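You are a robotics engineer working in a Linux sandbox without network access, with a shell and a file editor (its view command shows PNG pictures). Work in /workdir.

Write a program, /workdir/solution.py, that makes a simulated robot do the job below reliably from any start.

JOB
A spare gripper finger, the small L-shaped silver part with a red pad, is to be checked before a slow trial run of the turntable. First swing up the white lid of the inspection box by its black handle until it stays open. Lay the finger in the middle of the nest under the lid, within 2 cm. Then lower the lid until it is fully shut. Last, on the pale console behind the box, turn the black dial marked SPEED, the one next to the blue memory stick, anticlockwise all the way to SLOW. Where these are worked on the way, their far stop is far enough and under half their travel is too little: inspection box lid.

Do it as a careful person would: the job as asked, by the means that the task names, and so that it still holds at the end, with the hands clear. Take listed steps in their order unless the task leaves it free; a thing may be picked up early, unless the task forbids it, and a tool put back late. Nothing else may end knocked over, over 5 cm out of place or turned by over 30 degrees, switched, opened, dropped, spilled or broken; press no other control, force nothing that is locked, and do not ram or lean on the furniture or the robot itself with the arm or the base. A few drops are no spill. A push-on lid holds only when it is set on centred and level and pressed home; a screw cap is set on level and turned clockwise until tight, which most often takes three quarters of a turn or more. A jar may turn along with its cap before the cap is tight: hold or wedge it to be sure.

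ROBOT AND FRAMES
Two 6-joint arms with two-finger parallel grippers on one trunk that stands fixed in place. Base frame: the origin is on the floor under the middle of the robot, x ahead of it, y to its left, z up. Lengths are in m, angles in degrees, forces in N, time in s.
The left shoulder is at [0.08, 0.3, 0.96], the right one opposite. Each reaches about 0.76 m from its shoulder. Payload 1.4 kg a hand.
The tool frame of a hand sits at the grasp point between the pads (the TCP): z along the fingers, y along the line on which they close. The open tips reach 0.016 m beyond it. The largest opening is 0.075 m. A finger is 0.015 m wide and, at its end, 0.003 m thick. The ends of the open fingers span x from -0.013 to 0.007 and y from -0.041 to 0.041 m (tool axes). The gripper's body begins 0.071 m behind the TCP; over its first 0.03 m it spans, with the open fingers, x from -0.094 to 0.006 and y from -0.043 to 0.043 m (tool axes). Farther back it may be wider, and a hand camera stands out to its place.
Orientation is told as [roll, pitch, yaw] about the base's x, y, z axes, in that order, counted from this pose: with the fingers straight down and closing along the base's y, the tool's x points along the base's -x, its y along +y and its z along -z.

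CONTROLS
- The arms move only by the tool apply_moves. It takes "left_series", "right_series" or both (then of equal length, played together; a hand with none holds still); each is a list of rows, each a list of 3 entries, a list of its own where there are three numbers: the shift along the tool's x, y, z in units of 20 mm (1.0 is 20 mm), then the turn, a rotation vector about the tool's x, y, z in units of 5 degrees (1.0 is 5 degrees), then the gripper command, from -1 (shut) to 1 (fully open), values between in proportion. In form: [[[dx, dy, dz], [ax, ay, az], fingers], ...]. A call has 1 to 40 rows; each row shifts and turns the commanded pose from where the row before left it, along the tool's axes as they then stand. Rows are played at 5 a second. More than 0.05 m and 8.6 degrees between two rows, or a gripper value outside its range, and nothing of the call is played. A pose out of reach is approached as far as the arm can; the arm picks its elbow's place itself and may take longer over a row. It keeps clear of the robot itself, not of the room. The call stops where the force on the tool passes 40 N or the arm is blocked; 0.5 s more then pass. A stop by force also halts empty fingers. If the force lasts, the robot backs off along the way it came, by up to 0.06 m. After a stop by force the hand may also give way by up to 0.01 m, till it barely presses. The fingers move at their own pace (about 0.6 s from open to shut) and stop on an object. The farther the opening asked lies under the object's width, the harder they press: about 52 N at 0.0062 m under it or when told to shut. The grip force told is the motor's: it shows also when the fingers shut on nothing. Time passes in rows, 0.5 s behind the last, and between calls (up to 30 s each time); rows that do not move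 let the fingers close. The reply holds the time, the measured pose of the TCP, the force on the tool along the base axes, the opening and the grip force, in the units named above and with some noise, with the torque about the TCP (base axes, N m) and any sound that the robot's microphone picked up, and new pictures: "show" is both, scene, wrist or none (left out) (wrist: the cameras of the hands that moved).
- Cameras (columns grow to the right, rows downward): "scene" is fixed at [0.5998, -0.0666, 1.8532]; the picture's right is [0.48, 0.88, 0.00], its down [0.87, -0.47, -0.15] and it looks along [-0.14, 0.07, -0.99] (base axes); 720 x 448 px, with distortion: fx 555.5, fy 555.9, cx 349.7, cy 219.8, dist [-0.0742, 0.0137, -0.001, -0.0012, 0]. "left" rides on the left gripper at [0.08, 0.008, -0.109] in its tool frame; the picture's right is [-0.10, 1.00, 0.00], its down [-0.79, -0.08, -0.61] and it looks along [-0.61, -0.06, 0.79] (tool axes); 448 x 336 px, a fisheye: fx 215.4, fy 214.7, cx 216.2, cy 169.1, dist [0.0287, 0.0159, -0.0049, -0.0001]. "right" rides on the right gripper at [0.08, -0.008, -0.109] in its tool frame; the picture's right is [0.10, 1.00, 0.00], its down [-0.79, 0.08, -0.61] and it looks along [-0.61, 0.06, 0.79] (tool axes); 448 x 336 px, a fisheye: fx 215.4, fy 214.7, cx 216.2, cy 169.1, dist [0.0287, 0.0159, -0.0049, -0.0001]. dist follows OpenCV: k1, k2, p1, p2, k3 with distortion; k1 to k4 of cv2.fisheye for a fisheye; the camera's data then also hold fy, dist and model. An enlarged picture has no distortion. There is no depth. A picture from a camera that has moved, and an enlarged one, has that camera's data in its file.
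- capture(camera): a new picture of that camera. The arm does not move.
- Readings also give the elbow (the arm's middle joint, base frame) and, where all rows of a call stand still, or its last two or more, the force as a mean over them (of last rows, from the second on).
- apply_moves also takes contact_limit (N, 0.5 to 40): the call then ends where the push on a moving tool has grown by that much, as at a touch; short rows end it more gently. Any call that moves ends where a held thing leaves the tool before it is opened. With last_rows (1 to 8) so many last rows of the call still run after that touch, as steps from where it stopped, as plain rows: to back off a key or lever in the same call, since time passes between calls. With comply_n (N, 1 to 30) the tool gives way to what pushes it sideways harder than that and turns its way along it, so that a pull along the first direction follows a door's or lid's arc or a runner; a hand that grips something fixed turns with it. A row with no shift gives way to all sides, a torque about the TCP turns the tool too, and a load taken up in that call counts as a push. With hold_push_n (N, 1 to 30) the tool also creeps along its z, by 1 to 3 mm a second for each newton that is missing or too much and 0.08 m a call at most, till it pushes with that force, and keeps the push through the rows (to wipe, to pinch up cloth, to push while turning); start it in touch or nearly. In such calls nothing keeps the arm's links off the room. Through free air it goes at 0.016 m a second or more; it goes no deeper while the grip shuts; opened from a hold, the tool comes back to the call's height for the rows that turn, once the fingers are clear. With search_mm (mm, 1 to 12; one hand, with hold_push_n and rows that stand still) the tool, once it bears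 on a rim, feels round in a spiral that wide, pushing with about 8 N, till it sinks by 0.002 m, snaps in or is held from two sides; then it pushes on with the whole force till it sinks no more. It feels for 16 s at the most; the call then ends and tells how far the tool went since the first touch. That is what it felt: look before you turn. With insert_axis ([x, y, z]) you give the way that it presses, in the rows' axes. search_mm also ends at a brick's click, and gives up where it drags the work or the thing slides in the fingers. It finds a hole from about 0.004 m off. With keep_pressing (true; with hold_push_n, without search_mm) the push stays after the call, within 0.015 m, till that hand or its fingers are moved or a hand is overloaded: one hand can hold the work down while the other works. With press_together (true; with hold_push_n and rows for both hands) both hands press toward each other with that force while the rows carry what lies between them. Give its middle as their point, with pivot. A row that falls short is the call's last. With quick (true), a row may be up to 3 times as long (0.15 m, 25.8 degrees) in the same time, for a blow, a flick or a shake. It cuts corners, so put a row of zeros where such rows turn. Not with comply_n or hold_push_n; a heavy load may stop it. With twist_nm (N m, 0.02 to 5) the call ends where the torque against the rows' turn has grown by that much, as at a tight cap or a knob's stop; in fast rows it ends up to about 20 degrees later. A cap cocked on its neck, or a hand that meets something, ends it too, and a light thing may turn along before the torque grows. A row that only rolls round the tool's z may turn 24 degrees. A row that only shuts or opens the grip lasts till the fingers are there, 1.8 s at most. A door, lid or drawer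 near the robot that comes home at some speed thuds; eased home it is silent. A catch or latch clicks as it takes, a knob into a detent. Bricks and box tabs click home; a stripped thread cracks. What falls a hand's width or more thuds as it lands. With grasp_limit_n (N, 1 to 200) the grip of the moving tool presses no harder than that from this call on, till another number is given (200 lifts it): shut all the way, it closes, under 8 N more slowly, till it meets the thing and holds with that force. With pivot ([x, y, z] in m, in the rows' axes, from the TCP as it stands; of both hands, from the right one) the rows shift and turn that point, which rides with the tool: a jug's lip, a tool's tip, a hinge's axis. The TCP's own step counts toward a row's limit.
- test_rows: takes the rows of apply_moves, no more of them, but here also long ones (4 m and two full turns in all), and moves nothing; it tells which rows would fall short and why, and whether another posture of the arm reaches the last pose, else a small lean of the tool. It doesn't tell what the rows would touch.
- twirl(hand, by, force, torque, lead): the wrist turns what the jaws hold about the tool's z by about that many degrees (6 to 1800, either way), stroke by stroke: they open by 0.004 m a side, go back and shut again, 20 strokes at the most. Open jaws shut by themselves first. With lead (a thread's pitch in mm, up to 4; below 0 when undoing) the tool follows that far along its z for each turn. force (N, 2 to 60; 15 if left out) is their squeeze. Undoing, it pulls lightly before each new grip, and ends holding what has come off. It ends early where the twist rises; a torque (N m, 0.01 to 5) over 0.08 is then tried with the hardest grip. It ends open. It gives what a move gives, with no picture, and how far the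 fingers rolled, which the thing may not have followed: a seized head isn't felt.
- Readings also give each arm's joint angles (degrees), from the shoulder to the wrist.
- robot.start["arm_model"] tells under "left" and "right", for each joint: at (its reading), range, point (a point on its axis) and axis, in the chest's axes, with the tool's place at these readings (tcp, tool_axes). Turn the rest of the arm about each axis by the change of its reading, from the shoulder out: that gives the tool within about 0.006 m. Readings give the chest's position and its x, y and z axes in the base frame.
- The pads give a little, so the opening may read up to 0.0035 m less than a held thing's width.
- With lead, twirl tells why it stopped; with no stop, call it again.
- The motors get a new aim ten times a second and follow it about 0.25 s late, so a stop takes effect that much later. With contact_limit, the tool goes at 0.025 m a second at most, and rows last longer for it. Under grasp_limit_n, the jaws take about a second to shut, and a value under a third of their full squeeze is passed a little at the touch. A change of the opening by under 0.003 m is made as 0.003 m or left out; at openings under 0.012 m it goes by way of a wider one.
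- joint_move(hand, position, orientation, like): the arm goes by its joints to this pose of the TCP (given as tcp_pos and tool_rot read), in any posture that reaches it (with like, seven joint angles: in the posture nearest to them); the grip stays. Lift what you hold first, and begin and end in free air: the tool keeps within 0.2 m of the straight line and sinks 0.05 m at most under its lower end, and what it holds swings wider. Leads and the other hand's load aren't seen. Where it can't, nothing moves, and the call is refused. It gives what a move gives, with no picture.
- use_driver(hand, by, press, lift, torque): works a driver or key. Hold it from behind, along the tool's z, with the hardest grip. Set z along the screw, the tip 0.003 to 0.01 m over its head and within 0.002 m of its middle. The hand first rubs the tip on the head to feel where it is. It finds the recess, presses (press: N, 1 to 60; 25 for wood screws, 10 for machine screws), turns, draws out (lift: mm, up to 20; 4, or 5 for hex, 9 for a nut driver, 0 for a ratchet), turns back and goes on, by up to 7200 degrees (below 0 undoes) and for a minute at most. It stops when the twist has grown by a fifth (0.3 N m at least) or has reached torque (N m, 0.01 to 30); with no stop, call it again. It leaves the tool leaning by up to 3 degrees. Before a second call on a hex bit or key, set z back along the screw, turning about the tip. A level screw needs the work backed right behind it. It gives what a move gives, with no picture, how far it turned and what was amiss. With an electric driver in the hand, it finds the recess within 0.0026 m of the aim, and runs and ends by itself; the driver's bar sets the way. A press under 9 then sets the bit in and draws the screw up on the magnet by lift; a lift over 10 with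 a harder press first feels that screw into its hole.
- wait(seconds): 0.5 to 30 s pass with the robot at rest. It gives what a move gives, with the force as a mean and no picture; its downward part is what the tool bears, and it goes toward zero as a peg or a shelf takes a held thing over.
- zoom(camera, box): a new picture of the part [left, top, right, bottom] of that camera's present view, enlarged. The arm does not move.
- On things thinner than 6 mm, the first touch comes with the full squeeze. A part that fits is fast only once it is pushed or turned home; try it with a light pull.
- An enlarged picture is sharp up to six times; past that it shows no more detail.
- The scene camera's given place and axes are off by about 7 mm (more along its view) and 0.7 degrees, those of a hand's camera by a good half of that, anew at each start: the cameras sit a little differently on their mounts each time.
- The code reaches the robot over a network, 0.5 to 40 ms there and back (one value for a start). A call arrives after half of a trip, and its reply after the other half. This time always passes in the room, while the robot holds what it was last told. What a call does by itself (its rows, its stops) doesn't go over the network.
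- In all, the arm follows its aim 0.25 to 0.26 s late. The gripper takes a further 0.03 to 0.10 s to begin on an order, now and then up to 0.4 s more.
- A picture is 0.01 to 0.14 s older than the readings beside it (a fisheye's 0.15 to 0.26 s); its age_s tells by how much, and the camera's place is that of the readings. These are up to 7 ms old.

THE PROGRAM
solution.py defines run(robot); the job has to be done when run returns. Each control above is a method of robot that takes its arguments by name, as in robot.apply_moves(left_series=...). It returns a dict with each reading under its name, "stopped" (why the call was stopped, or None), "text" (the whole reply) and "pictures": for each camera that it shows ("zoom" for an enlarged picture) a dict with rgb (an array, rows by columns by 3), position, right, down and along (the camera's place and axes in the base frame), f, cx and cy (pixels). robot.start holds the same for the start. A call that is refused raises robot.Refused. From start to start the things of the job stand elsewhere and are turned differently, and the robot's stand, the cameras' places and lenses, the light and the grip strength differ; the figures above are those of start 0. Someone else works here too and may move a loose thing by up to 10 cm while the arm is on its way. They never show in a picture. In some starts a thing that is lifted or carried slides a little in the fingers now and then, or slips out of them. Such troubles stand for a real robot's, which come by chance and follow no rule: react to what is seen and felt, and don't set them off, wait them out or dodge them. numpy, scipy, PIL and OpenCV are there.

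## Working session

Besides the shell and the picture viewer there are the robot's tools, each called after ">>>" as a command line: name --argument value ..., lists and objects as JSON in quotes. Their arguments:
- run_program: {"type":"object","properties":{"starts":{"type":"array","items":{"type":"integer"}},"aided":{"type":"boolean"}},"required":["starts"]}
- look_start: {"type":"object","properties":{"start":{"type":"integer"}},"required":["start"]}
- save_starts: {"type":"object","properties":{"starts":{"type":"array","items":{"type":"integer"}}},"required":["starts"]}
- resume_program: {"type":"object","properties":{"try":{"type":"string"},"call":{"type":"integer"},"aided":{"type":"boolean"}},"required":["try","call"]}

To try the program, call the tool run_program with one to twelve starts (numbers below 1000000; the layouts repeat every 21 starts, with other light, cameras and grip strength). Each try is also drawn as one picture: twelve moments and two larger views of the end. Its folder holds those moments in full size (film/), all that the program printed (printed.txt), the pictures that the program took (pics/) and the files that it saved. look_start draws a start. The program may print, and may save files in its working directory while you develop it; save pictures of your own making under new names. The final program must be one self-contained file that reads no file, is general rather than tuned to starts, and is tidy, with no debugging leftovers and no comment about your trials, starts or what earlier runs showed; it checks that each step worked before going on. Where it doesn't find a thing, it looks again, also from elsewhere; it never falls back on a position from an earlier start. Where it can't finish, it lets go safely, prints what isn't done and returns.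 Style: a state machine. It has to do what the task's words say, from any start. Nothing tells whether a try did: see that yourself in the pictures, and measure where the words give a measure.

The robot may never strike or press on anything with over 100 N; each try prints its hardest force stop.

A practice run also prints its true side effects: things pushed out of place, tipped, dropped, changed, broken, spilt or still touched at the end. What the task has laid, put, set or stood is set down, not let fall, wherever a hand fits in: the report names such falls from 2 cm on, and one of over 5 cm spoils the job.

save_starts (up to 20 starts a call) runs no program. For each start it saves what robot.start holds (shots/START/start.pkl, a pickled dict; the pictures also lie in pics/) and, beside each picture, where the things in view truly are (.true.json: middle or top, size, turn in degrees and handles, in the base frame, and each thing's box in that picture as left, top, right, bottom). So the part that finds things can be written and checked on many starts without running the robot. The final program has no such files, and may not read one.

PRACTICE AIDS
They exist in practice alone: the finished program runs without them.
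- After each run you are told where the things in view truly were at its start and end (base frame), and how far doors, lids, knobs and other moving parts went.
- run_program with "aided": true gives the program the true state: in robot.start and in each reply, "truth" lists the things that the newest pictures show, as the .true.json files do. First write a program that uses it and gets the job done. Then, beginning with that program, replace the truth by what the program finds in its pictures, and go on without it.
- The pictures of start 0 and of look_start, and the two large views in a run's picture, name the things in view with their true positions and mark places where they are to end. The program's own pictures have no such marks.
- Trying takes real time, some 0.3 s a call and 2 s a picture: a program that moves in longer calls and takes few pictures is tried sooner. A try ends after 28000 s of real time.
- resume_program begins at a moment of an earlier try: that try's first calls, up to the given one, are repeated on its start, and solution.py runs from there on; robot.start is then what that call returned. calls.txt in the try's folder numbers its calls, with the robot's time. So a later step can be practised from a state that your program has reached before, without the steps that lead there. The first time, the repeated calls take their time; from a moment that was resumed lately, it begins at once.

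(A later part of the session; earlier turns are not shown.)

View /workdir/view/a.png

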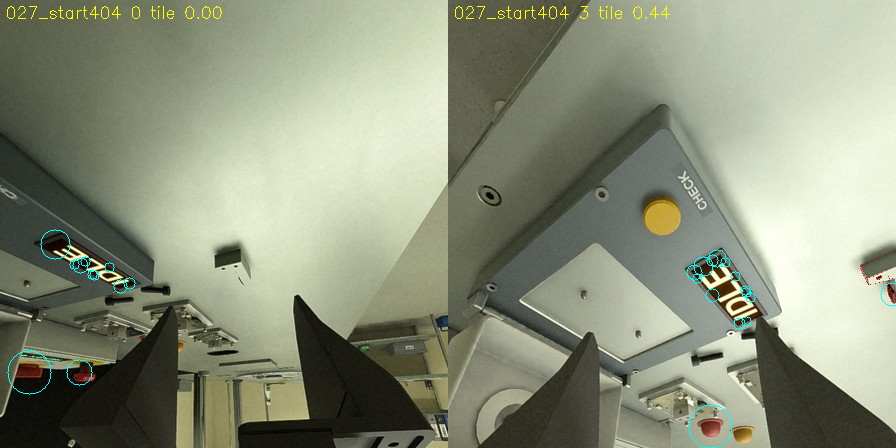

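>>> run_program --starts '[420,421,422,424,425,426,428,429,430,431,432,433]'

```text
start 420: the program ran to its end; ended at 238 s after 83 calls; force stops 0; side effects: none; picture: runs/028_start420/film.png
truly, at the start (base frame, m): inspection box lid middle [0.59, 0.016, 0.874], turned to -0.0 degrees (shut 0.0, open 95.0); gripper finger middle [0.698, 0.267, 0.808], turned -90.0 degrees; speed dial middle [0.582, -0.306, 0.872], turned to 50.0 degrees (shut 0.0, open 100.0); memory stick middle [0.52, -0.306, 0.89], turned -180.0 degrees; save button middle [0.528, -0.195, 0.863], slid to -0.0 (shut 0.0, open 0.003); check button middle [0.54, 0.103, 0.831], slid to -0.0 (shut 0.0, open 0.003); reset button middle [0.58, -0.195, 0.863], slid to -0.0 (shut 0.0, open 0.003); home button middle [0.632, -0.195, 0.863], slid to -0.0 (shut 0.0, open 0.003); direction dial middle [0.664, -0.306, 0.872], turned to 0.0 degrees (shut 0.0, open 90.0); socket screw middle [0.722, 0.095, 0.805], turned 68.0 degrees; start button middle [0.684, -0.195, 0.863], slid to -0.0 (shut 0.0, open 0.003); socket screw middle [0.728, 0.028, 0.805], turned -112.0 degrees; mode dial middle [0.741, -0.306, 0.872], turned to 0.0 degrees (shut 0.0, open 90.0)
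truly, at the end (base frame, m): inspection box lid middle [0.59, 0.016, 0.874], turned to -0.0 degrees (shut 0.0, open 95.0); gripper finger middle [0.589, 0.015, 0.832], turned -158.0 degrees; inspection box nest top [0.59, 0.013, 0.824], turned -180.0 degrees; speed dial middle [0.582, -0.306, 0.872], turned to -0.0 degrees (shut 0.0, open 100.0); memory stick middle [0.52, -0.306, 0.89], turned -180.0 degrees; save button middle [0.528, -0.195, 0.863], slid to -0.0 (shut 0.0, open 0.003); reset button middle [0.58, -0.195, 0.863], slid to -0.0 (shut 0.0, open 0.003); check button middle [0.54, 0.103, 0.831], slid to -0.0 (shut 0.0, open 0.003); home button middle [0.632, -0.195, 0.863], slid to -0.0 (shut 0.0, open 0.003); direction dial middle [0.664, -0.306, 0.872], turned to 0.0 degrees (shut 0.0, open 90.0); start button middle [0.684, -0.195, 0.863], slid to -0.0 (shut 0.0, open 0.003)
truly, parts that move: inspection box lid turns from 0 (shut) to 95 (open) degrees: -0 at the start, -0 to 95 on the way, -0 at the end; speed dial turns from 0 (shut) to 100 (open) degrees: 50 at the start, -0 to 50 on the way, -0 at the end; save button slides from 0 (shut) to 3 (open) mm: -0 at the start, -0 to -0 on the way, -0 at the end; check button slides from 0 (shut) to 3 (open) mm: -0 at the start, -0 to -0 on the way, -0 at the end; reset button slides from 0 (shut) to 3 (open) mm: -0 at the start, -0 to -0 on the way, -0 at the end; home button slides from 0 (shut) to 3 (open) mm: -0 at the start, -0 to -0 on the way, -0 at the end; direction dial turns from 0 (shut) to 90 (open) degrees: 0 at the start, 0 to 0 on the way, 0 at the end; start button slides from 0 (shut) to 3 (open) mm: -0 at the start, -0 to -0 on the way, -0 at the end

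start 421: the program ran to its end; ended at 257 s after 93 calls; force stops 0; side effects: none; picture: runs/028_start421/film.png
truly, at the start (base frame, m): inspection box lid middle [0.59, 0.016, 0.874], turned to -0.0 degrees (shut 0.0, open 95.0); gripper finger middle [0.611, 0.195, 0.808], turned -90.0 degrees; speed dial middle [0.582, -0.306, 0.872], turned to 50.0 degrees (shut 0.0, open 100.0); memory stick middle [0.52, -0.306, 0.89], turned -180.0 degrees; save button middle [0.528, -0.195, 0.863], slid to -0.0 (shut 0.0, open 0.003); check button middle [0.54, 0.103, 0.831], slid to -0.0 (shut 0.0, open 0.003); reset button middle [0.58, -0.195, 0.863], slid to -0.0 (shut 0.0, open 0.003); home button middle [0.632, -0.195, 0.863], slid to -0.0 (shut 0.0, open 0.003); direction dial middle [0.664, -0.306, 0.872], turned to 0.0 degrees (shut 0.0, open 90.0); socket screw middle [0.722, 0.095, 0.805], turned 68.0 degrees; start button middle [0.684, -0.195, 0.863], slid to -0.0 (shut 0.0, open 0.003); mode dial middle [0.741, -0.306, 0.872], turned to 0.0 degrees (shut 0.0, open 90.0); socket screw middle [0.728, 0.028, 0.805], turned -112.0 degrees
truly, at the end (base frame, m): inspection box lid middle [0.59, 0.016, 0.874], turned to -0.0 degrees (shut 0.0, open 95.0); gripper finger middle [0.59, 0.014, 0.832], turned -161.0 degrees; inspection box nest top [0.59, 0.013, 0.824], turned -180.0 degrees; speed dial middle [0.582, -0.306, 0.872], turned to -0.0 degrees (shut 0.0, open 100.0); memory stick middle [0.52, -0.306, 0.89], turned -180.0 degrees; save button middle [0.528, -0.195, 0.863], slid to -0.0 (shut 0.0, open 0.003); reset button middle [0.58, -0.195, 0.863], slid to -0.0 (shut 0.0, open 0.003); check button middle [0.54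, 0.103, 0.831], slid to -0.0 (shut 0.0, open 0.003); home button middle [0.632, -0.195, 0.863], slid to -0.0 (shut 0.0, open 0.003); direction dial middle [0.664, -0.306, 0.872], turned to 0.0 degrees (shut 0.0, open 90.0); start button middle [0.684, -0.195, 0.863], slid to -0.0 (shut 0.0, open 0.003)
truly, parts that move: inspection box lid turns from 0 (shut) to 95 (open) degrees: -0 at the start, -0 to 95 on the way, -0 at the end; speed dial turns from 0 (shut) to 100 (open) degrees: 50 at the start, -0 to 50 on the way, -0 at the end; save button slides from 0 (shut) to 3 (open) mm: -0 at the start, -0 to -0 on the way, -0 at the end; check button slides from 0 (shut) to 3 (open) mm: -0 at the start, -0 to -0 on the way, -0 at the end; reset button slides from 0 (shut) to 3 (open) mm: -0 at the start, -0 to -0 on the way, -0 at the end; home button slides from 0 (shut) to 3 (open) mm: -0 at the start, -0 to -0 on the way, -0 at the end; direction dial turns from 0 (shut) to 90 (open) degrees: 0 at the start, 0 to 0 on the way, 0 at the end; start button slides from 0 (shut) to 3 (open) mm: -0 at the start, -0 to -0 on the way, -0 at the end
Could not pick up the finger: the jaws missed the finger.

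start 422: the program ran to its end; ended at 239 s after 78 calls; force stops 0; side effects: none; picture: runs/028_start422/film.png
truly, at the start (base frame, m): inspection box lid middle [0.64, 0.116, 0.874], turned to -0.0 degrees (shut 0.0, open 95.0); gripper finger middle [0.721, 0.332, 0.808], turned -90.0 degrees; speed dial middle [0.632, -0.206, 0.872], turned to 50.0 degrees (shut 0.0, open 100.0); check button middle [0.59, 0.203, 0.831], slid to -0.0 (shut 0.0, open 0.003); memory stick middle [0.57, -0.206, 0.89], turned -180.0 degrees; save button middle [0.578, -0.095, 0.863], slid to -0.0 (shut 0.0, open 0.003); reset button middle [0.63, -0.095, 0.863], slid to -0.0 (shut 0.0, open 0.003); socket screw middle [0.772, 0.195, 0.805], turned 68.0 degrees; direction dial middle [0.714, -0.206, 0.872], turned to 0.0 degrees (shut 0.0, open 90.0); home button middle [0.682, -0.095, 0.863], slid to -0.0 (shut 0.0, open 0.003); socket screw middle [0.778, 0.128, 0.805], turned -112.0 degrees
truly, at the end (base frame, m): inspection box lid middle [0.64, 0.116, 0.874], turned to 0.0 degrees (shut 0.0, open 95.0); speed dial middle [0.632, -0.206, 0.872], turned to -0.0 degrees (shut 0.0, open 100.0); memory stick middle [0.57, -0.206, 0.89], turned -180.0 degrees; check button middle [0.59, 0.203, 0.831], slid to -0.0 (shut 0.0, open 0.003); save button middle [0.578, -0.095, 0.863], slid to -0.0 (shut 0.0, open 0.003); reset button middle [0.63, -0.095, 0.863], slid to -0.0 (shut 0.0, open 0.003); direction dial middle [0.714, -0.206, 0.872], turned to 0.0 degrees (shut 0.0, open 90.0)
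truly, parts that move: inspection box lid turns from 0 (shut) to 95 (open) degrees: -0 at the start, -0 to 94.9 on the way, 0 at the end; speed dial turns from 0 (shut) to 100 (open) degrees: 50 at the start, -0 to 50 on the way, -0 at the end; check button slides from 0 (shut) to 3 (open) mm: -0 at the start, -0 to -0 on the way, -0 at the end; save button slides from 0 (shut) to 3 (open) mm: -0 at the start, -0 to -0 on the way, -0 at the end; reset button slides from 0 (shut) to 3 (open) mm: -0 at the start, -0 to -0 on the way, -0 at the end; direction dial turns from 0 (shut) to 90 (open) degrees: 0 at the start, 0 to 0 on the way, 0 at the end; home button slides from 0 (shut) to 3 (open) mm: -0 at the start, -0 to -0 on the way, -0 at the end; start button slides from 0 (shut) to 3 (open) mm: -0 at the start, -0 to -0 on the way, -0 at the end

start 424: the program ran to its end; ended at 243 s after 88 calls; force stops 0; side effects: none; picture: runs/028_start424/film.png
truly, at the start (base frame, m): inspection box lid middle [0.59, 0.066, 0.874], turned to -0.0 degrees (shut 0.0, open 95.0); gripper finger middle [0.592, 0.317, 0.808], turned -90.0 degrees; speed dial middle [0.582, -0.256, 0.872], turned to 50.0 degrees (shut 0.0, open 100.0); check button middle [0.54, 0.153, 0.831], slid to -0.0 (shut 0.0, open 0.003); memory stick middle [0.52, -0.256, 0.89], turned -180.0 degrees; save button middle [0.528, -0.145, 0.863], slid to -0.0 (shut 0.0, open 0.003); reset button middle [0.58, -0.145, 0.863], slid to -0.0 (shut 0.0, open 0.003); direction dial middle [0.664, -0.256, 0.872], turned to 0.0 degrees (shut 0.0, open 90.0); home button middle [0.632, -0.145, 0.863], slid to -0.0 (shut 0.0, open 0.003); socket screw middle [0.722, 0.145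, 0.805], turned 68.0 degrees; socket screw middle [0.728, 0.078, 0.805], turned -112.0 degrees; start button middle [0.684, -0.145, 0.863], slid to -0.0 (shut 0.0, open 0.003); mode dial middle [0.741, -0.256, 0.872], turned to 0.0 degrees (shut 0.0, open 90.0)
truly, at the end (base frame, m): inspection box lid middle [0.59, 0.066, 0.874], turned to -0.0 degrees (shut 0.0, open 95.0); gripper finger middle [0.591, 0.066, 0.832], turned -159.0 degrees; inspection box nest top [0.59, 0.063, 0.824], turned -180.0 degrees; speed dial middle [0.582, -0.256, 0.872], turned to -0.0 degrees (shut 0.0, open 100.0); memory stick middle [0.52, -0.256, 0.89], turned -180.0 degrees; save button middle [0.528, -0.145, 0.863], slid to -0.0 (shut 0.0, open 0.003); check button middle [0.54, 0.153, 0.831], slid to -0.0 (shut 0.0, open 0.003); reset button middle [0.58, -0.145, 0.863], slid to -0.0 (shut 0.0, open 0.003); home button middle [0.632, -0.145, 0.863], slid to -0.0 (shut 0.0, open 0.003); direction dial middle [0.664, -0.256, 0.872], turned to 0.0 degrees (shut 0.0, open 90.0); start button middle [0.684, -0.145, 0.863], slid to -0.0 (shut 0.0, open 0.003)
truly, parts that move: inspection box lid turns from 0 (shut) to 95 (open) degrees: -0 at the start, -0 to 94.1 on the way, -0 at the end; speed dial turns from 0 (shut) to 100 (open) degrees: 50 at the start, -0 to 50 on the way, -0 at the end; check button slides from 0 (shut) to 3 (open) mm: -0 at the start, -0 to -0 on the way, -0 at the end; save button slides from 0 (shut) to 3 (open) mm: -0 at the start, -0 to -0 on the way, -0 at the end; reset button slides from 0 (shut) to 3 (open) mm: -0 at the start, -0 to -0 on the way, -0 at the end; direction dial turns from 0 (shut) to 90 (open) degrees: 0 at the start,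 0 to 0 on the way, 0 at the end; home button slides from 0 (shut) to 3 (open) mm: -0 at the start, -0 to -0 on the way, -0 at the end; start button slides from 0 (shut) to 3 (open) mm: -0 at the start, -0 to -0 on the way, -0 at the end
Could not pick up the finger: the finger is no longer where it was.

start 425: the program ran to its end; ended at 236 s after 80 calls; force stops 0; side effects: none; picture: runs/028_start425/film.png
truly, at the start (base frame, m): inspection box lid middle [0.59, 0.066, 0.874], turned to -0.0 degrees (shut 0.0, open 95.0); gripper finger middle [0.716, 0.263, 0.808], turned -90.0 degrees; speed dial middle [0.582, -0.256, 0.872], turned to 50.0 degrees (shut 0.0, open 100.0); check button middle [0.54, 0.153, 0.831], slid to -0.0 (shut 0.0, open 0.003); memory stick middle [0.52, -0.256, 0.89], turned -180.0 degrees; save button middle [0.528, -0.145, 0.863], slid to -0.0 (shut 0.0, open 0.003); reset button middle [0.58, -0.145, 0.863], slid to -0.0 (shut 0.0, open 0.003); direction dial middle [0.664, -0.256, 0.872], turned to 0.0 degrees (shut 0.0, open 90.0); home button middle [0.632, -0.145, 0.863], slid to -0.0 (shut 0.0, open 0.003); socket screw middle [0.722, 0.145, 0.805], turned 68.0 degrees; socket screw middle [0.728, 0.078, 0.805], turned -112.0 degrees; start button middle [0.684, -0.145, 0.863], slid to -0.0 (shut 0.0, open 0.003); mode dial middle [0.741, -0.256, 0.872], turned to 0.0 degrees (shut 0.0, open 90.0)
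truly, at the end (base frame, m): inspection box lid middle [0.59, 0.066, 0.874], turned to 0.4 degrees (shut 0.0, open 95.0); gripper finger middle [0.591, 0.069, 0.832], turned -160.0 degrees; inspection box nest top [0.59, 0.063, 0.824], turned -180.0 degrees; speed dial middle [0.582, -0.256, 0.872], turned to -0.0 degrees (shut 0.0, open 100.0); memory stick middle [0.52, -0.256, 0.89], turned -180.0 degrees; save button middle [0.528, -0.145, 0.863], slid to -0.0 (shut 0.0, open 0.003); check button middle [0.54, 0.153, 0.831], slid to -0.0 (shut 0.0, open 0.003); reset button middle [0.58, -0.145, 0.863], slid to -0.0 (shut 0.0, open 0.003); home button middle [0.632, -0.145, 0.863], slid to -0.0 (shut 0.0, open 0.003); direction dial middle [0.664, -0.256, 0.872], turned to 0.0 degrees (shut 0.0, open 90.0); start button middle [0.684, -0.145, 0.863], slid to -0.0 (shut 0.0, open 0.003)
truly, parts that move: inspection box lid turns from 0 (shut) to 95 (open) degrees: -0 at the start, -0 to 94.9 on the way, 0.4 at the end; speed dial turns from 0 (shut) to 100 (open) degrees: 50 at the start, -0 to 50 on the way, -0 at the end; check button slides from 0 (shut) to 3 (open) mm: -0 at the start, -0 to -0 on the way, -0 at the end; save button slides from 0 (shut) to 3 (open) mm: -0 at the start, -0 to -0 on the way, -0 at the end; reset button slides from 0 (shut) to 3 (open) mm: -0 at the start, -0 to -0 on the way, -0 at the end; direction dial turns from 0 (shut) to 90 (open) degrees: 0 at the start, 0 to 0 on the way, 0 at the end; home button slides from 0 (shut) to 3 (open) mm: -0 at the start, -0 to -0 on the way, -0 at the end; start button slides from 0 (shut) to 3 (open) mm: -0 at the start, -0 to -0 on the way, -0 at the end

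start 426: the program ran to its end; ended at 239 s after 81 calls; force stops 0; side effects: none; picture: runs/028_start426/film.png
truly, at the start (base frame, m): inspection box lid middle [0.59, 0.016, 0.874], turned to -0.0 degrees (shut 0.0, open 95.0); gripper finger middle [0.664, 0.235, 0.808], turned -90.0 degrees; speed dial middle [0.582, -0.306, 0.872], turned to 50.0 degrees (shut 0.0, open 100.0); memory stick middle [0.52, -0.306, 0.89], turned -180.0 degrees; save button middle [0.528, -0.195, 0.863], slid to -0.0 (shut 0.0, open 0.003); check button middle [0.54, 0.103, 0.831], slid to -0.0 (shut 0.0, open 0.003); reset button middle [0.58, -0.195, 0.863], slid to -0.0 (shut 0.0, open 0.003); home button middle [0.632, -0.195, 0.863], slid to -0.0 (shut 0.0, open 0.003); direction dial middle [0.664, -0.306, 0.872], turned to 0.0 degrees (shut 0.0, open 90.0); start button middle [0.684, -0.195, 0.863], slid to -0.0 (shut 0.0, open 0.003); socket screw middle [0.722, 0.095, 0.805], turned 68.0 degrees; mode dial middle [0.741, -0.306, 0.872], turned to 0.0 degrees (shut 0.0, open 90.0); socket screw middle [0.728, 0.028, 0.805], turned -112.0 degrees
truly, at the end (base frame, m): inspection box lid middle [0.59, 0.016, 0.874], turned to -0.0 degrees (shut 0.0, open 95.0); gripper finger middle [0.593, 0.013, 0.832], turned -160.0 degrees; inspection box nest top [0.59, 0.013, 0.824], turned -180.0 degrees; speed dial middle [0.582, -0.306, 0.872], turned to -0.0 degrees (shut 0.0, open 100.0); memory stick middle [0.52, -0.306, 0.89], turned -180.0 degrees; save button middle [0.528, -0.195, 0.863], slid to -0.0 (shut 0.0, open 0.003); reset button middle [0.58, -0.195, 0.863], slid to -0.0 (shut 0.0, open 0.003); check button middle [0.54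, 0.103, 0.831], slid to -0.0 (shut 0.0, open 0.003); home button middle [0.632, -0.195, 0.863], slid to -0.0 (shut 0.0, open 0.003); direction dial middle [0.664, -0.306, 0.872], turned to 0.0 degrees (shut 0.0, open 90.0); start button middle [0.684, -0.195, 0.863], slid to -0.0 (shut 0.0, open 0.003)
truly, parts that move: inspection box lid turns from 0 (shut) to 95 (open) degrees: -0 at the start, -0 to 94.3 on the way, -0 at the end; speed dial turns from 0 (shut) to 100 (open) degrees: 50 at the start, -0 to 50.3 on the way, -0 at the end; save button slides from 0 (shut) to 3 (open) mm: -0 at the start, -0 to -0 on the way, -0 at the end; check button slides from 0 (shut) to 3 (open) mm: -0 at the start, -0 to -0 on the way, -0 at the end; reset button slides from 0 (shut) to 3 (open) mm: -0 at the start, -0 to -0 on the way, -0 at the end; home button slides from 0 (shut) to 3 (open) mm: -0 at the start, -0 to -0 on the way, -0 at the end; direction dial turns from 0 (shut) to 90 (open) degrees: 0 at the start, 0 to 0 on the way, 0 at the end; start button slides from 0 (shut) to 3 (open) mm: -0 at the start, -0 to -0 on the way, -0 at the end

start 428: the program ran to its end; ended at 234 s after 84 calls; force stops 0; side effects: none; picture: runs/028_start428/film.png
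truly, at the start (base frame, m): inspection box lid middle [0.59, 0.066, 0.874], turned to -0.0 degrees (shut 0.0, open 95.0); gripper finger middle [0.745, 0.294, 0.808], turned -90.0 degrees; speed dial middle [0.582, -0.256, 0.872], turned to 50.0 degrees (shut 0.0, open 100.0); check button middle [0.54, 0.153, 0.831], slid to -0.0 (shut 0.0, open 0.003); memory stick middle [0.52, -0.256, 0.89], turned -180.0 degrees; save button middle [0.528, -0.145, 0.863], slid to -0.0 (shut 0.0, open 0.003); reset button middle [0.58, -0.145, 0.863], slid to -0.0 (shut 0.0, open 0.003); direction dial middle [0.664, -0.256, 0.872], turned to 0.0 degrees (shut 0.0, open 90.0); home button middle [0.632, -0.145, 0.863], slid to -0.0 (shut 0.0, open 0.003); socket screw middle [0.722, 0.145, 0.805], turned 68.0 degrees; socket screw middle [0.728, 0.078, 0.805], turned -112.0 degrees; start button middle [0.684, -0.145, 0.863], slid to -0.0 (shut 0.0, open 0.003); mode dial middle [0.741, -0.256, 0.872], turned to 0.0 degrees (shut 0.0, open 90.0)
truly, at the end (base frame, m): inspection box lid middle [0.59, 0.066, 0.874], turned to -0.0 degrees (shut 0.0, open 95.0); gripper finger middle [0.588, 0.058, 0.832], turned -168.0 degrees; inspection box nest top [0.59, 0.063, 0.824], turned -180.0 degrees; speed dial middle [0.582, -0.256, 0.872], turned to -0.0 degrees (shut 0.0, open 100.0); memory stick middle [0.52, -0.256, 0.89], turned -180.0 degrees; save button middle [0.528, -0.145, 0.863], slid to -0.0 (shut 0.0, open 0.003); check button middle [0.54, 0.153, 0.831], slid to -0.0 (shut 0.0, open 0.003); reset button middle [0.58, -0.145, 0.863], slid to -0.0 (shut 0.0, open 0.003); home button middle [0.632, -0.145, 0.863], slid to -0.0 (shut 0.0, open 0.003); direction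 dial middle [0.664, -0.256, 0.872], turned to 0.0 degrees (shut 0.0, open 90.0); start button middle [0.684, -0.145, 0.863], slid to -0.0 (shut 0.0, open 0.003)
truly, parts that move: inspection box lid turns from 0 (shut) to 95 (open) degrees: -0 at the start, -0 to 94.9 on the way, -0 at the end; speed dial turns from 0 (shut) to 100 (open) degrees: 50 at the start, -0 to 50 on the way, -0 at the end; check button slides from 0 (shut) to 3 (open) mm: -0 at the start, -0 to -0 on the way, -0 at the end; save button slides from 0 (shut) to 3 (open) mm: -0 at the start, -0 to -0 on the way, -0 at the end; reset button slides from 0 (shut) to 3 (open) mm: -0 at the start, -0 to -0 on the way, -0 at the end; direction dial turns from 0 (shut) to 90 (open) degrees: 0 at the start, 0 to 0 on the way, 0 at the end; home button slides from 0 (shut) to 3 (open) mm: -0 at the start, -0 to -0 on the way, -0 at the end; start button slides from 0 (shut) to 3 (open) mm: -0 at the start, -0 to -0 on the way, -0 at the end

start 429: the program ran to its end; ended at 317 s after 104 calls; force stops 0; side effects: none; picture: runs/028_start429/film.png
truly, at the start (base frame, m): inspection box lid middle [0.59, 0.066, 0.874], turned to -0.0 degrees (shut 0.0, open 95.0); gripper finger middle [0.727, 0.263, 0.808], turned -90.0 degrees; speed dial middle [0.582, -0.256, 0.872], turned to 50.0 degrees (shut 0.0, open 100.0); check button middle [0.54, 0.153, 0.831], slid to -0.0 (shut 0.0, open 0.003); memory stick middle [0.52, -0.256, 0.89], turned -180.0 degrees; save button middle [0.528, -0.145, 0.863], slid to -0.0 (shut 0.0, open 0.003); reset button middle [0.58, -0.145, 0.863], slid to -0.0 (shut 0.0, open 0.003); home button middle [0.632, -0.145, 0.863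], slid to -0.0 (shut 0.0, open 0.003); direction dial middle [0.664, -0.256, 0.872], turned to 0.0 degrees (shut 0.0, open 90.0); socket screw middle [0.722, 0.145, 0.805], turned 68.0 degrees; socket screw middle [0.728, 0.078, 0.805], turned -112.0 degrees; start button middle [0.684, -0.145, 0.863], slid to -0.0 (shut 0.0, open 0.003); mode dial middle [0.741, -0.256, 0.872], turned to 0.0 degrees (shut 0.0, open 90.0)
truly, at the end (base frame, m): inspection box lid middle [0.59, 0.066, 0.874], turned to -0.0 degrees (shut 0.0, open 95.0); gripper finger middle [0.592, 0.067, 0.832], turned -161.0 degrees; inspection box nest top [0.59, 0.063, 0.824], turned -180.0 degrees; speed dial middle [0.582, -0.256, 0.872], turned to -0.0 degrees (shut 0.0, open 100.0); memory stick middle [0.52, -0.256, 0.89], turned -180.0 degrees; save button middle [0.528, -0.145, 0.863], slid to -0.0 (shut 0.0, open 0.003); check button middle [0.54, 0.153, 0.831], slid to -0.0 (shut 0.0, open 0.003); reset button middle [0.58, -0.145, 0.863], slid to -0.0 (shut 0.0, open 0.003); home button middle [0.632, -0.145, 0.863], slid to -0.0 (shut 0.0, open 0.003); direction dial middle [0.664, -0.256, 0.872], turned to 0.0 degrees (shut 0.0, open 90.0); start button middle [0.684, -0.145, 0.863], slid to -0.0 (shut 0.0, open 0.003)
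truly, parts that move: inspection box lid turns from 0 (shut) to 95 (open) degrees: -0 at the start, -0 to 95 on the way, -0 at the end; speed dial turns from 0 (shut) to 100 (open) degrees: 50 at the start, -0 to 50 on the way, -0 at the end; check button slides from 0 (shut) to 3 (open) mm: -0 at the start, -0 to -0 on the way, -0 at the end; save button slides from 0 (shut) to 3 (open) mm: -0 at the start, -0 to -0 on the way, -0 at the end; reset button slides from 0 (shut) to 3 (open) mm: -0 at the start, -0 to -0 on the way, -0 at the end; home button slides from 0 (shut) to 3 (open) mm: -0 at the start, -0 to -0 on the way, -0 at the end; direction dial turns from 0 (shut) to 90 (open) degrees: 0 at the start, 0 to 0 on the way, 0 at the end; start button slides from 0 (shut) to 3 (open) mm: -0 at the start, -0 to -0 on the way, -0 at the end
Could not pick up the finger: the jaws missed the finger.

start 430: the program ran to its end; ended at 225 s after 80 calls; force stops 0; side effects: none; picture: runs/028_start430/film.png
truly, at the start (base frame, m): inspection box lid middle [0.59, 0.066, 0.874], turned to -0.0 degrees (shut 0.0, open 95.0); gripper finger middle [0.648, 0.247, 0.808], turned -90.0 degrees; speed dial middle [0.582, -0.256, 0.872], turned to 50.0 degrees (shut 0.0, open 100.0); check button middle [0.54, 0.153, 0.831], slid to -0.0 (shut 0.0, open 0.003); memory stick middle [0.52, -0.256, 0.89], turned -180.0 degrees; save button middle [0.528, -0.145, 0.863], slid to -0.0 (shut 0.0, open 0.003); reset button middle [0.58, -0.145, 0.863], slid to -0.0 (shut 0.0, open 0.003); direction dial middle [0.664, -0.256, 0.872], turned to 0.0 degrees (shut 0.0, open 90.0); home button middle [0.632, -0.145, 0.863], slid to -0.0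 (shut 0.0, open 0.003); socket screw middle [0.722, 0.145, 0.805], turned 68.0 degrees; socket screw middle [0.728, 0.078, 0.805], turned -112.0 degrees; start button middle [0.684, -0.145, 0.863], slid to -0.0 (shut 0.0, open 0.003); mode dial middle [0.741, -0.256, 0.872], turned to 0.0 degrees (shut 0.0, open 90.0)
truly, at the end (base frame, m): inspection box lid middle [0.59, 0.066, 0.874], turned to 0.0 degrees (shut 0.0, open 95.0); gripper finger middle [0.594, 0.065, 0.832], turned -159.0 degrees; inspection box nest top [0.59, 0.063, 0.824], turned -180.0 degrees; speed dial middle [0.582, -0.256, 0.872], turned to -0.0 degrees (shut 0.0, open 100.0); memory stick middle [0.52, -0.256, 0.89], turned -180.0 degrees; save button middle [0.528, -0.145, 0.863], slid to -0.0 (shut 0.0, open 0.003); check button middle [0.54, 0.153, 0.831], slid to -0.0 (shut 0.0, open 0.003); reset button middle [0.58, -0.145, 0.863], slid to -0.0 (shut 0.0, open 0.003); home button middle [0.632, -0.145, 0.863], slid to -0.0 (shut 0.0, open 0.003); direction dial middle [0.664, -0.256, 0.872], turned to 0.0 degrees (shut 0.0, open 90.0); start button middle [0.684, -0.145, 0.863], slid to -0.0 (shut 0.0, open 0.003)
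truly, parts that move: inspection box lid turns from 0 (shut) to 95 (open) degrees: -0 at the start, -0 to 95 on the way, 0 at the end; speed dial turns from 0 (shut) to 100 (open) degrees: 50 at the start, -0 to 50 on the way, -0 at the end; check button slides from 0 (shut) to 3 (open) mm: -0 at the start, -0 to -0 on the way, -0 at the end; save button slides from 0 (shut) to 3 (open) mm: -0 at the start, -0 to -0 on the way, -0 at the end; reset button slides from 0 (shut) to 3 (open) mm: -0 at the start, -0 to -0 on the way, -0 at the end; direction dial turns from 0 (shut) to 90 (open) degrees: 0 at the start, 0 to 0 on the way, 0 at the end; home button slides from 0 (shut) to 3 (open) mm: -0 at the start, -0 to -0 on the way, -0 at the end; start button slides from 0 (shut) to 3 (open) mm: -0 at the start, -0 to -0 on the way, -0 at the end

start 431: the program ran to its end; ended at 229 s after 82 calls; force stops 0; side effects: none; picture: runs/028_start431/film.png
truly, at the start (base frame, m): inspection box lid middle [0.59, 0.066, 0.874], turned to -0.0 degrees (shut 0.0, open 95.0); gripper finger middle [0.638, 0.263, 0.808], turned -90.0 degrees; speed dial middle [0.582, -0.256, 0.872], turned to 50.0 degrees (shut 0.0, open 100.0); check button middle [0.54, 0.153, 0.831], slid to -0.0 (shut 0.0, open 0.003); memory stick middle [0.52, -0.256, 0.89], turned -180.0 degrees; save button middle [0.528, -0.145, 0.863], slid to -0.0 (shut 0.0, open 0.003); reset button middle [0.58, -0.145, 0.863], slid to -0.0 (shut 0.0, open 0.003); direction dial middle [0.664, -0.256, 0.872], turned to 0.0 degrees (shut 0.0, open 90.0); home button middle [0.632, -0.145, 0.863], slid to -0.0 (shut 0.0, open 0.003); socket screw middle [0.722, 0.145,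 0.805], turned 68.0 degrees; socket screw middle [0.728, 0.078, 0.805], turned -112.0 degrees; start button middle [0.684, -0.145, 0.863], slid to -0.0 (shut 0.0, open 0.003); mode dial middle [0.741, -0.256, 0.872], turned to 0.0 degrees (shut 0.0, open 90.0)
truly, at the end (base frame, m): inspection box lid middle [0.59, 0.066, 0.874], turned to -0.0 degrees (shut 0.0, open 95.0); gripper finger middle [0.593, 0.067, 0.832], turned -161.0 degrees; inspection box nest top [0.59, 0.063, 0.824], turned -180.0 degrees; speed dial middle [0.582, -0.256, 0.872], turned to -0.0 degrees (shut 0.0, open 100.0); memory stick middle [0.52, -0.256, 0.89], turned -180.0 degrees; save button middle [0.528, -0.145, 0.863], slid to -0.0 (shut 0.0, open 0.003); check button middle [0.54, 0.153, 0.831], slid to -0.0 (shut 0.0, open 0.003); reset button middle [0.58, -0.145, 0.863], slid to -0.0 (shut 0.0, open 0.003); home button middle [0.632, -0.145, 0.863], slid to -0.0 (shut 0.0, open 0.003); direction dial middle [0.664, -0.256, 0.872], turned to 0.0 degrees (shut 0.0, open 90.0); start button middle [0.684, -0.145, 0.863], slid to -0.0 (shut 0.0, open 0.003)
truly, parts that move: inspection box lid turns from 0 (shut) to 95 (open) degrees: -0 at the start, -0 to 95 on the way, -0 at the end; speed dial turns from 0 (shut) to 100 (open) degrees: 50 at the start, -0 to 50 on the way, -0 at the end; check button slides from 0 (shut) to 3 (open) mm: -0 at the start, -0 to -0 on the way, -0 at the end; save button slides from 0 (shut) to 3 (open) mm: -0 at the start, -0 to -0 on the way, -0 at the end; reset button slides from 0 (shut) to 3 (open) mm: -0 at the start, -0 to -0 on the way, -0 at the end; direction dial turns from 0 (shut) to 90 (open) degrees: 0 at the start, 0 to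 0 on the way, 0 at the end; home button slides from 0 (shut) to 3 (open) mm: -0 at the start, -0 to -0 on the way, -0 at the end; start button slides from 0 (shut) to 3 (open) mm: -0 at the start, -0 to -0 on the way, -0 at the end

start 432: the program ran to its end; ended at 227 s after 79 calls; force stops 0; side effects: none; picture: runs/028_start432/film.png
truly, at the start (base frame, m): inspection box lid middle [0.59, 0.016, 0.874], turned to -0.0 degrees (shut 0.0, open 95.0); gripper finger middle [0.653, 0.235, 0.808], turned -90.0 degrees; speed dial middle [0.582, -0.306, 0.872], turned to 50.0 degrees (shut 0.0, open 100.0); memory stick middle [0.52, -0.306, 0.89], turned -180.0 degrees; save button middle [0.528, -0.195, 0.863], slid to -0.0 (shut 0.0, open 0.003); check button middle [0.54, 0.103, 0.831], slid to -0.0 (shut 0.0, open 0.003); reset button middle [0.58, -0.195, 0.863], slid to -0.0 (shut 0.0, open 0.003); home button middle [0.632, -0.195, 0.863], slid to -0.0 (shut 0.0, open 0.003); direction dial middle [0.664, -0.306, 0.872], turned to 0.0 degrees (shut 0.0, open 90.0); socket screw middle [0.722, 0.095, 0.805], turned 68.0 degrees; start button middle [0.684, -0.195, 0.863], slid to -0.0 (shut 0.0, open 0.003); mode dial middle [0.741, -0.306, 0.872], turned to 0.0 degrees (shut 0.0, open 90.0); socket screw middle [0.728, 0.028, 0.805], turned -112.0 degrees
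truly, at the end (base frame, m): inspection box lid middle [0.59, 0.016, 0.874], turned to 0.0 degrees (shut 0.0, open 95.0); gripper finger middle [0.591, 0.012, 0.832], turned -161.0 degrees; inspection box nest top [0.59, 0.013, 0.824], turned -180.0 degrees; speed dial middle [0.582, -0.306, 0.872], turned to -0.0 degrees (shut 0.0, open 100.0); memory stick middle [0.52, -0.306, 0.89], turned -180.0 degrees; save button middle [0.528, -0.195, 0.863], slid to -0.0 (shut 0.0, open 0.003); reset button middle [0.58, -0.195, 0.863], slid to -0.0 (shut 0.0, open 0.003); check button middle [0.54, 0.103, 0.831], slid to -0.0 (shut 0.0, open 0.003); home button middle [0.632, -0.195, 0.863], slid to -0.0 (shut 0.0, open 0.003); direction dial middle [0.664, -0.306, 0.872], turned to 0.0 degrees (shut 0.0, open 90.0); start button middle [0.684, -0.195, 0.863], slid to -0.0 (shut 0.0, open 0.003)
truly, parts that move: inspection box lid turns from 0 (shut) to 95 (open) degrees: -0 at the start, -0 to 95 on the way, 0 at the end; speed dial turns from 0 (shut) to 100 (open) degrees: 50 at the start, -0 to 50 on the way, -0 at the end; save button slides from 0 (shut) to 3 (open) mm: -0 at the start, -0 to -0 on the way, -0 at the end; check button slides from 0 (shut) to 3 (open) mm: -0 at the start, -0 to -0 on the way, -0 at the end; reset button slides from 0 (shut) to 3 (open) mm: -0 at the start, -0 to -0 on the way, -0 at the end; home button slides from 0 (shut) to 3 (open) mm: -0 at the start, -0 to -0 on the way, -0 at the end; direction dial turns from 0 (shut) to 90 (open) degrees: 0 at the start, 0 to 0 on the way, 0 at the end; start button slides from 0 (shut) to 3 (open) mm: -0 at the start, -0 to -0 on the way, -0 at the end

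start 433: the program ran to its end; ended at 226 s after 77 calls; force stops 0; side effects: none; picture: runs/028_start433/film.png
truly, at the start (base frame, m): inspection box lid middle [0.59, 0.066, 0.874], turned to -0.0 degrees (shut 0.0, open 95.0); gripper finger middle [0.626, 0.303, 0.808], turned -90.0 degrees; speed dial middle [0.582, -0.256, 0.872], turned to 50.0 degrees (shut 0.0, open 100.0); check button middle [0.54, 0.153, 0.831], slid to -0.0 (shut 0.0, open 0.003); memory stick middle [0.52, -0.256, 0.89], turned -180.0 degrees; save button middle [0.528, -0.145, 0.863], slid to -0.0 (shut 0.0, open 0.003); reset button middle [0.58, -0.145, 0.863], slid to -0.0 (shut 0.0, open 0.003); direction dial middle [0.664, -0.256, 0.872], turned to 0.0 degrees (shut 0.0, open 90.0); home button middle [0.632, -0.145, 0.863], slid to -0.0 (shut 0.0, open 0.003); socket screw middle [0.722, 0.145, 0.805], turned 68.0 degrees; start button middle [0.684, -0.145, 0.863], slid to -0.0 (shut 0.0, open 0.003); socket screw middle [0.728, 0.078, 0.805], turned -112.0 degrees; mode dial middle [0.741, -0.256, 0.872], turned to 0.0 degrees (shut 0.0, open 90.0)
truly, at the end (base frame, m): inspection box lid middle [0.59, 0.066, 0.874], turned to -0.0 degrees (shut 0.0, open 95.0); gripper finger middle [0.59, 0.062, 0.832], turned -161.0 degrees; inspection box nest top [0.59, 0.063, 0.824], turned -180.0 degrees; speed dial middle [0.582, -0.256, 0.872], turned to -0.0 degrees (shut 0.0, open 100.0); memory stick middle [0.52, -0.256, 0.89], turned -180.0 degrees; save button middle [0.528, -0.145, 0.863], slid to -0.0 (shut 0.0, open 0.003); check button middle [0.54, 0.153, 0.831], slid to -0.0 (shut 0.0, open 0.003); reset button middle [0.58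, -0.145, 0.863], slid to -0.0 (shut 0.0, open 0.003); home button middle [0.632, -0.145, 0.863], slid to -0.0 (shut 0.0, open 0.003); direction dial middle [0.664, -0.256, 0.872], turned to 0.0 degrees (shut 0.0, open 90.0); start button middle [0.684, -0.145, 0.863], slid to -0.0 (shut 0.0, open 0.003)
truly, parts that move: inspection box lid turns from 0 (shut) to 95 (open) degrees: -0 at the start, -0 to 95 on the way, -0 at the end; speed dial turns from 0 (shut) to 100 (open) degrees: 50 at the start, -0 to 50 on the way, -0 at the end; check button slides from 0 (shut) to 3 (open) mm: -0 at the start, -0 to -0 on the way, -0 at the end; save button slides from 0 (shut) to 3 (open) mm: -0 at the start, -0 to -0 on the way, -0 at the end; reset button slides from 0 (shut) to 3 (open) mm: -0 at the start, -0 to -0 on the way, -0 at the end; direction dial turns from 0 (shut) to 90 (open) degrees: 0 at the start, 0 to 0 on the way, 0 at the end; home button slides from 0 (shut) to 3 (open) mm: -0 at the start, -0 to -0 on the way, -0 at the end; start button slides from 0 (shut) to 3 (open) mm: -0 at the start, -0 to -0 on the way, -0 at the end
```

```bash
cd /workdir/runs; grep -c THUD 028*/log.txt | grep -v ":0"; grep -h ODD 028*/log.txt | cut -c1-150; for s in 421 429; do sed -n '/FIND_FINGER/,/LAY_FINGER/p' 028_start$s/log.txt | grep -vE "travel|look|settle" | cut -c1-170; done; grep -A12 SHUT_LID 028_start425/log.txt | tail -7 | cut -c1-200; grep -h "swung -" 028*/log.txt | cut -c1-140
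```

```text
028_start426/log.txt:1
028_start429/log.txt:1
FIND_FINGER 12.3 64.9
   tile [0.04 0.22 0.8 ] share 0.48 [ 21.2 179.1 808.1] yaw 0 up 1
TAKE_FINGER 12.3 73.4
  plan left 2.0596188864848584 (0.03, 0.052, 'hd 0 pitch 40', 'hd -70 pitch 40')
   close share 0.34 [ 20.9 181.2 808. ] yaw -0 up 1
      approach [-0.1  1.1 -1.1] [0.2, 0.2, 1.8]
   at finger t 100.7 at [ -8.1 182.5 818.9] hd 0 pitch 40 aim-tool [-2.  3. -8.] F [0.2, 0.2, 1.8] T [0.01, 0.09, -0.03] open 0.0519 gf 0.1 []
   gripped t 103.4 at [ -8.7 183.2 816.9] hd 0 pitch 40 aim-tool [-2.  3. -6.] F [-2.7, 1.2, 1.7] T [-0.02, 0.06, 0.01] open 0.0 gf 29.2 []
TROUBLE the jaws missed the finger
FIND_FINGER 106.8 73.4
   tile [0.02 0.18 0.8 ] share 0.50 [ 98.7 161.2 808.2] yaw -4 up 1
TAKE_FINGER 113.0 73.4
  plan left 2.0444705690992744 (0.03, 0.052, 'hd -4 pitch 40', 'hd -70 pitch 40')
   close share 0.36 [ 97.9 161.2 808.9] yaw -4 up 1
      approach [-0.   0.3 -0.4] [-2.2, 0.5, 2.0]
   at finger t 130.9 at [ 69.  163.6 820.5] hd -4 pitch 40 aim-tool [ -2.   2. -10.] F [-2.2, 0.5, 2.0] T [-0.03, 0.01, 0.04] open 0.0516 gf 0.1 []
   gripped t 132.6 at [ 69.7 163.6 817.4] hd -4 pitch 40 aim-tool [-3.  2. -6.] F [-1.9, 0.6, 0.3] T [-0.05, -0.01, 0.01] open 0.0294 gf 28.4 []
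LAY_FINGER 132.6 73.4
FIND_FINGER 148.4 73.4
   tile [0.  0.  0.8] share 0.44 [  0.5  -2.1 831.9] yaw -71 up 1
SHUT_LID 153.6 73.4
   lid 95.0 share 0.55
  plan right 1.5949154203780536 [  0.01  65.   -10.   -75.  ]
      approach [ 0.7 -0.3  2.2] [-2.7, 0.3, 1.2]
   at handle t 185.1 at [   9.9 -156.2  934. ] hd 0 pitch 14 aim-tool [ -3.   2. -10.] F [-0.9, -1.0, 2.4] T [-0.01, -0.07, -0.01] open 0.0381 gf 0.0 []
   handle t 188.1 at [   9.5 -155.   935.4] hd 1 pitch 13 aim-tool [ -3.   1. -11.] F [0.0, -0.3, 2.0] T [-0.04, 0.02, 0.03] open 0.0099 gf 18.9 []
   swung -1.8 t 202.3 at [  8.   40.4 916.8] hd -1 pitch 64 aim-tool [  1.   5. -13.] F [-9.0, -7.8, 1.5] T [0.25, -0.14, 0.16] open 0.0099 gf 18.7 []
   lid 0.8 share 0.39
TURN_DIAL 153.6 211.2
   dial 46.0 share 0.32
  plan right 0.795249402528636 [41.00775105 30.         30.         10.          0.        ]
      approach [-0.5  0.1 -2. ] [-2.7, -1.3, 0.7]
   at dial t 231.8 at [ -11.3 -317.9  890.5] hd -81 pitch 29 aim-tool [ 1. -1.  8.] F [-0.3, -0.2, -2.3] T [-0.01, -0.05, -0.05] open 0.027 gf 0.2 []
   gripped t 234.0 at [ -10.9 -318.6  894.1] hd -81 pitch 29 aim-tool [ 1. -0.  4.] F [1.5, 0.5, -1.0] T [-0.15, 0.26, -0.07] open 0.0105 gf 19.5 []
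   turned t 238.5 at [ -11.3 -319.1  893.5] hd -36 pitch 30 aim-tool [ 0. -1.  2.] F [5.7, 1.5, 1.8] T [-0.05, 0.08, -0.4] open 0.0099 gf 16.5 ['heard: click']
   dial -0.9 share 0.44
CLEAR 153.6 249.4
FIND_FINGER 8.2 66.0
   tile [0.04 0.22 0.8 ] share 0.47 [136.5 197.2 808.2] yaw -0 up 1
TAKE_FINGER 8.2 78.4
  plan left 2.7193313340300844 (0.03, 0.052, 'hd -0 pitch 46', 'hd -70 pitch 46')
   close share 0.50 [137.8 195.5 807.7] yaw 0 up 1
      approach [-0.3  0.7  0.1] [0.0, 0.5, 1.8]
   at finger t 103.9 at [107.8 196.1 819.3] hd 0 pitch 46 aim-tool [ -3.  -1. -10.] F [0.0, 0.5, 1.8] T [-0.01, 0.04, -0.02] open 0.0522 gf 0.1 []
   gripped t 106.8 at [106.9 194.6 815.2] hd -0 pitch 46 aim-tool [-2.  1. -6.] F [-2.0, 0.9, 1.3] T [0.02, -0.02, 0.01] open 0.0 gf 9.7 []
TROUBLE the jaws missed the finger
FIND_FINGER 110.2 78.4
   tile [0.14 0.2  0.8 ] share 0.47 [216.9 191.  808.3] yaw -5 up 1
TAKE_FINGER 115.9 78.4
  plan left inf None
DRAW_FINGER 115.9 78.4
  plan left 3.495349354653731 [(array([0.198, 0.185, 0.822]), array([ 0.88, -0.24, -0.41])), (array([0.1  , 0.202, 0.822]), array([ 0.88, -0.24, -0.41]))]
   close share 0.49 [220.9 191.3 809.3] yaw -5 up 1
   down t 136.6 at [204.  184.7 823.9] hd -63 pitch 18 aim-tool [ -3.  -2. -12.] F [-7.4, 1.1, 2.7] T [-0.03, 0.07, 0.03] open 0.0 gf 31.4 []
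   drawn t 142.3 at [107.3 202.6 825. ] hd -62 pitch 18 aim-tool [-3.  1.  0.] F [5.9, -1.1, -1.8] T [0.0, 0.06, 0.04] open 0.0 gf 31.2 []
FIND_FINGER 143.9 78.4
   tile [0.12 0.2  0.8 ] share 0.45 [130.4 206.3 807.9] yaw -7 up 1
TAKE_FINGER 155.0 78.4
  plan left 2.6367999888933618 (0.03, 0.052, 'hd -7 pitch 46', 'hd -70 pitch 46')
   close share 0.50 [131.6 205.3 808. ] yaw -7 up 1
      approach [0.6 0.1 1.6] [0.8, 0.4, 1.1]
   at finger t 169.7 at [102.7 208.8 820.5] hd -7 pitch 46 aim-tool [ -3.  -1. -10.] F [0.8, 0.4, 1.1] T [0.02, 0.06, -0.08] open 0.0522 gf 0.0 []
   gripped t 171.6 at [102.4 208.7 817.1] hd -6 pitch 46 aim-tool [-2. -1. -6.] F [-2.8, -0.1, 1.0] T [0.01, -0.01, -0.04] open 0.0292 gf 26.3 []
LAY_FINGER 171.6 78.4
FIND_FINGER 184.8 78.4
   tile [0.  0.  0.8] share 0.49 [  2.7   0.6 832. ] yaw -71 up 1
SHUT_LID 189.9 78.4
   lid 95.0 share 0.35
  plan right 1.6350137890205736 [  0.01  65.   -20.   -75.  ]
      approach [ 0.6 -1.7  0.8] [-4.0, -2.3, 1.1]
   at handle t 219.9 at [  10.6 -158.7  935.3] hd 1 pitch 14 aim-tool [ 0.  1. -7.] F [-4.0, -2.3, 1.1] T [-0.03, -0.07, 0.02] open 0.0389 gf 0.0 []
   handle t 223.0 at [  11.6 -157.9  936.4] hd 1 pitch 14 aim-tool [-1.  0. -8.] F [-4.4, -2.1, 0.6] T [0.04, -0.11, -0.08] open 0.01 gf 16.1 []
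THUD 237.2
   swung -1.1 t 237.2 at [ 12.9  43.7 921.4] hd -0 pitch 60 aim-tool [ -5.   2. -18.] F [-3.8, -4.1, 1.7] T [0.08, 0.08, 0.08] open 0.01 gf 16.1 ['heard: thud']
   lid 1.1 share 0.37
TURN_DIAL 189.9 245.6
   dial 51.5 share 0.33
  plan right 3.0309712484518094 [41.53917182 25.         35.         20.          0.        ]
      approach [ 0.2 -0.3 -1.1] [6.6, 1.4, 2.8]
   at dial t 282.5 at [ -11.2 -318.7  888.5] hd -81 pitch 26 aim-tool [-2. -1. -8.] F [6.6, 1.4, 2.8] T [-0.04, 0.1, -0.04] open 0.027 gf 0.1 []
   gripped t 284.2 at [  -9.4 -317.7  888.4] hd -81 pitch 26 aim-tool [-3. -2. -8.] F [1.3, 0.3, 2.1] T [0.01, 0.01, -0.1] open 0.0144 gf 13.1 []
   turned t 288.7 at [ -11.8 -318.5  889.8] hd -38 pitch 36 aim-tool [0. 2. 5.] F [6.0, 1.4, 0.6] T [0.2, 0.19, -0.78] open 0.0096 gf 32.6 ['heard: click']
   dial -1.3 share 0.36
CLEAR 189.9 304.5
   look right moved [ 5.2  1.7 -0.1] dq [ 0.9  0.9 -0.5  2.7  1.9  1.2] share [0.37] mount 0.65
      approach [ 0.3 -0.1  3.2] [-2.8, -1.4, 1.9]
      settle [-0.3  0.5 -1.3] [-4.0, -0.7, 1.5]
   at handle t 156.9 at [   9.7 -156.4  933.3] hd 0 pitch 14 aim-tool [ 1. -1. -4.] F [-4.0, -0.7, 1.5] T [-0.04, -0.06, 0.03] open 0.0393 gf 0.1 []
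   handle t 160.4 at [  10.5 -156.5  935.1] hd 1 pitch 14 aim-tool [ 0. -1. -6.] F [-1.2, -0.4, 1.4] T [-0.01, -0.03, 0.05] open 0.0099 gf 16.1 []
   swung -2.4 t 174.7 at [  8.5  41.3 915.7] hd -1 pitch 64 aim-tool [  0.   4. -12.] F [-8.8, -7.2, 1.8] T [0.21, -0.04, 0.12] open 0.0099 gf 16.2 []
      travel [-0.6 -0.8 -1.9] [-0.  -0.2  0.7 -0.4 -0.1 -0.5] [-1. -1.  1.  1. -1.  1.]
   swung -1.0 t 176.8 at [  9.1  40.3 919.1] hd -1 pitch 65 aim-tool [ -0.   5. -16.] F [-4.2, -4.3, 3.4] T [0.02, 0.15, 0.11] open 0.0099 g
   swung -1.8 t 202.3 at [  8.   40.4 916.8] hd -1 pitch 64 aim-tool [  1.   5. -13.] F [-9.0, -7.8, 1.5] T [0.25, -0.14, 0.16] open 0.0099 
   swung -4.1 t 160.0 at [-18.6  40.1 910. ] hd -1 pitch 84 aim-tool [-3.  6. -9.] F [6.9, -2.6, 1.3] T [0.14, 0.21, 0.22] open 0.0101 gf 16
   swung -1.4 t 182.9 at [  9.3  40.  917.8] hd -0 pitch 64 aim-tool [ -1.   5. -14.] F [-7.7, -7.5, 2.0] T [0.1, 0.03, 0.04] open 0.0099 gf
   swung -2.4 t 174.7 at [  8.5  41.3 915.7] hd -1 pitch 64 aim-tool [  0.   4. -12.] F [-8.8, -7.2, 1.8] T [0.21, -0.04, 0.12] open 0.0099 
   swung -2.1 t 173.3 at [  8.2  40.1 915.8] hd -1 pitch 64 aim-tool [  0.   5. -12.] F [-9.4, -8.3, 1.1] T [0.24, -0.11, 0.03] open 0.0097 
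   swung -1.1 t 237.2 at [ 12.9  43.7 921.4] hd -0 pitch 60 aim-tool [ -5.   2. -18.] F [-3.8, -4.1, 1.7] T [0.08, 0.08, 0.08] open 0.01 gf 
   swung -1.5 t 171.0 at [ 10.6  40.9 917.9] hd -0 pitch 64 aim-tool [ -2.   5. -15.] F [-7.4, -8.1, 0.9] T [0.19, -0.09, 0.11] open 0.0098 
   swung -2.2 t 175.1 at [  8.5  40.6 915.8] hd -1 pitch 64 aim-tool [  0.   5. -12.] F [-5.0, -5.4, 2.2] T [0.07, 0.05, 0.09] open 0.0099 g
   swung -0.8 t 168.7 at [  9.5  38.7 918.3] hd -1 pitch 61 aim-tool [ -1.   6. -14.] F [-7.7, -8.5, 0.8] T [0.2, -0.05, 0.1] open 0.0097 gf
   swung -1.7 t 165.8 at [  8.6  40.7 917.4] hd -1 pitch 64 aim-tool [  0.   5. -14.] F [-5.1, -5.8, 1.9] T [0.12, 0.06, 0.07] open 0.0098 g
```

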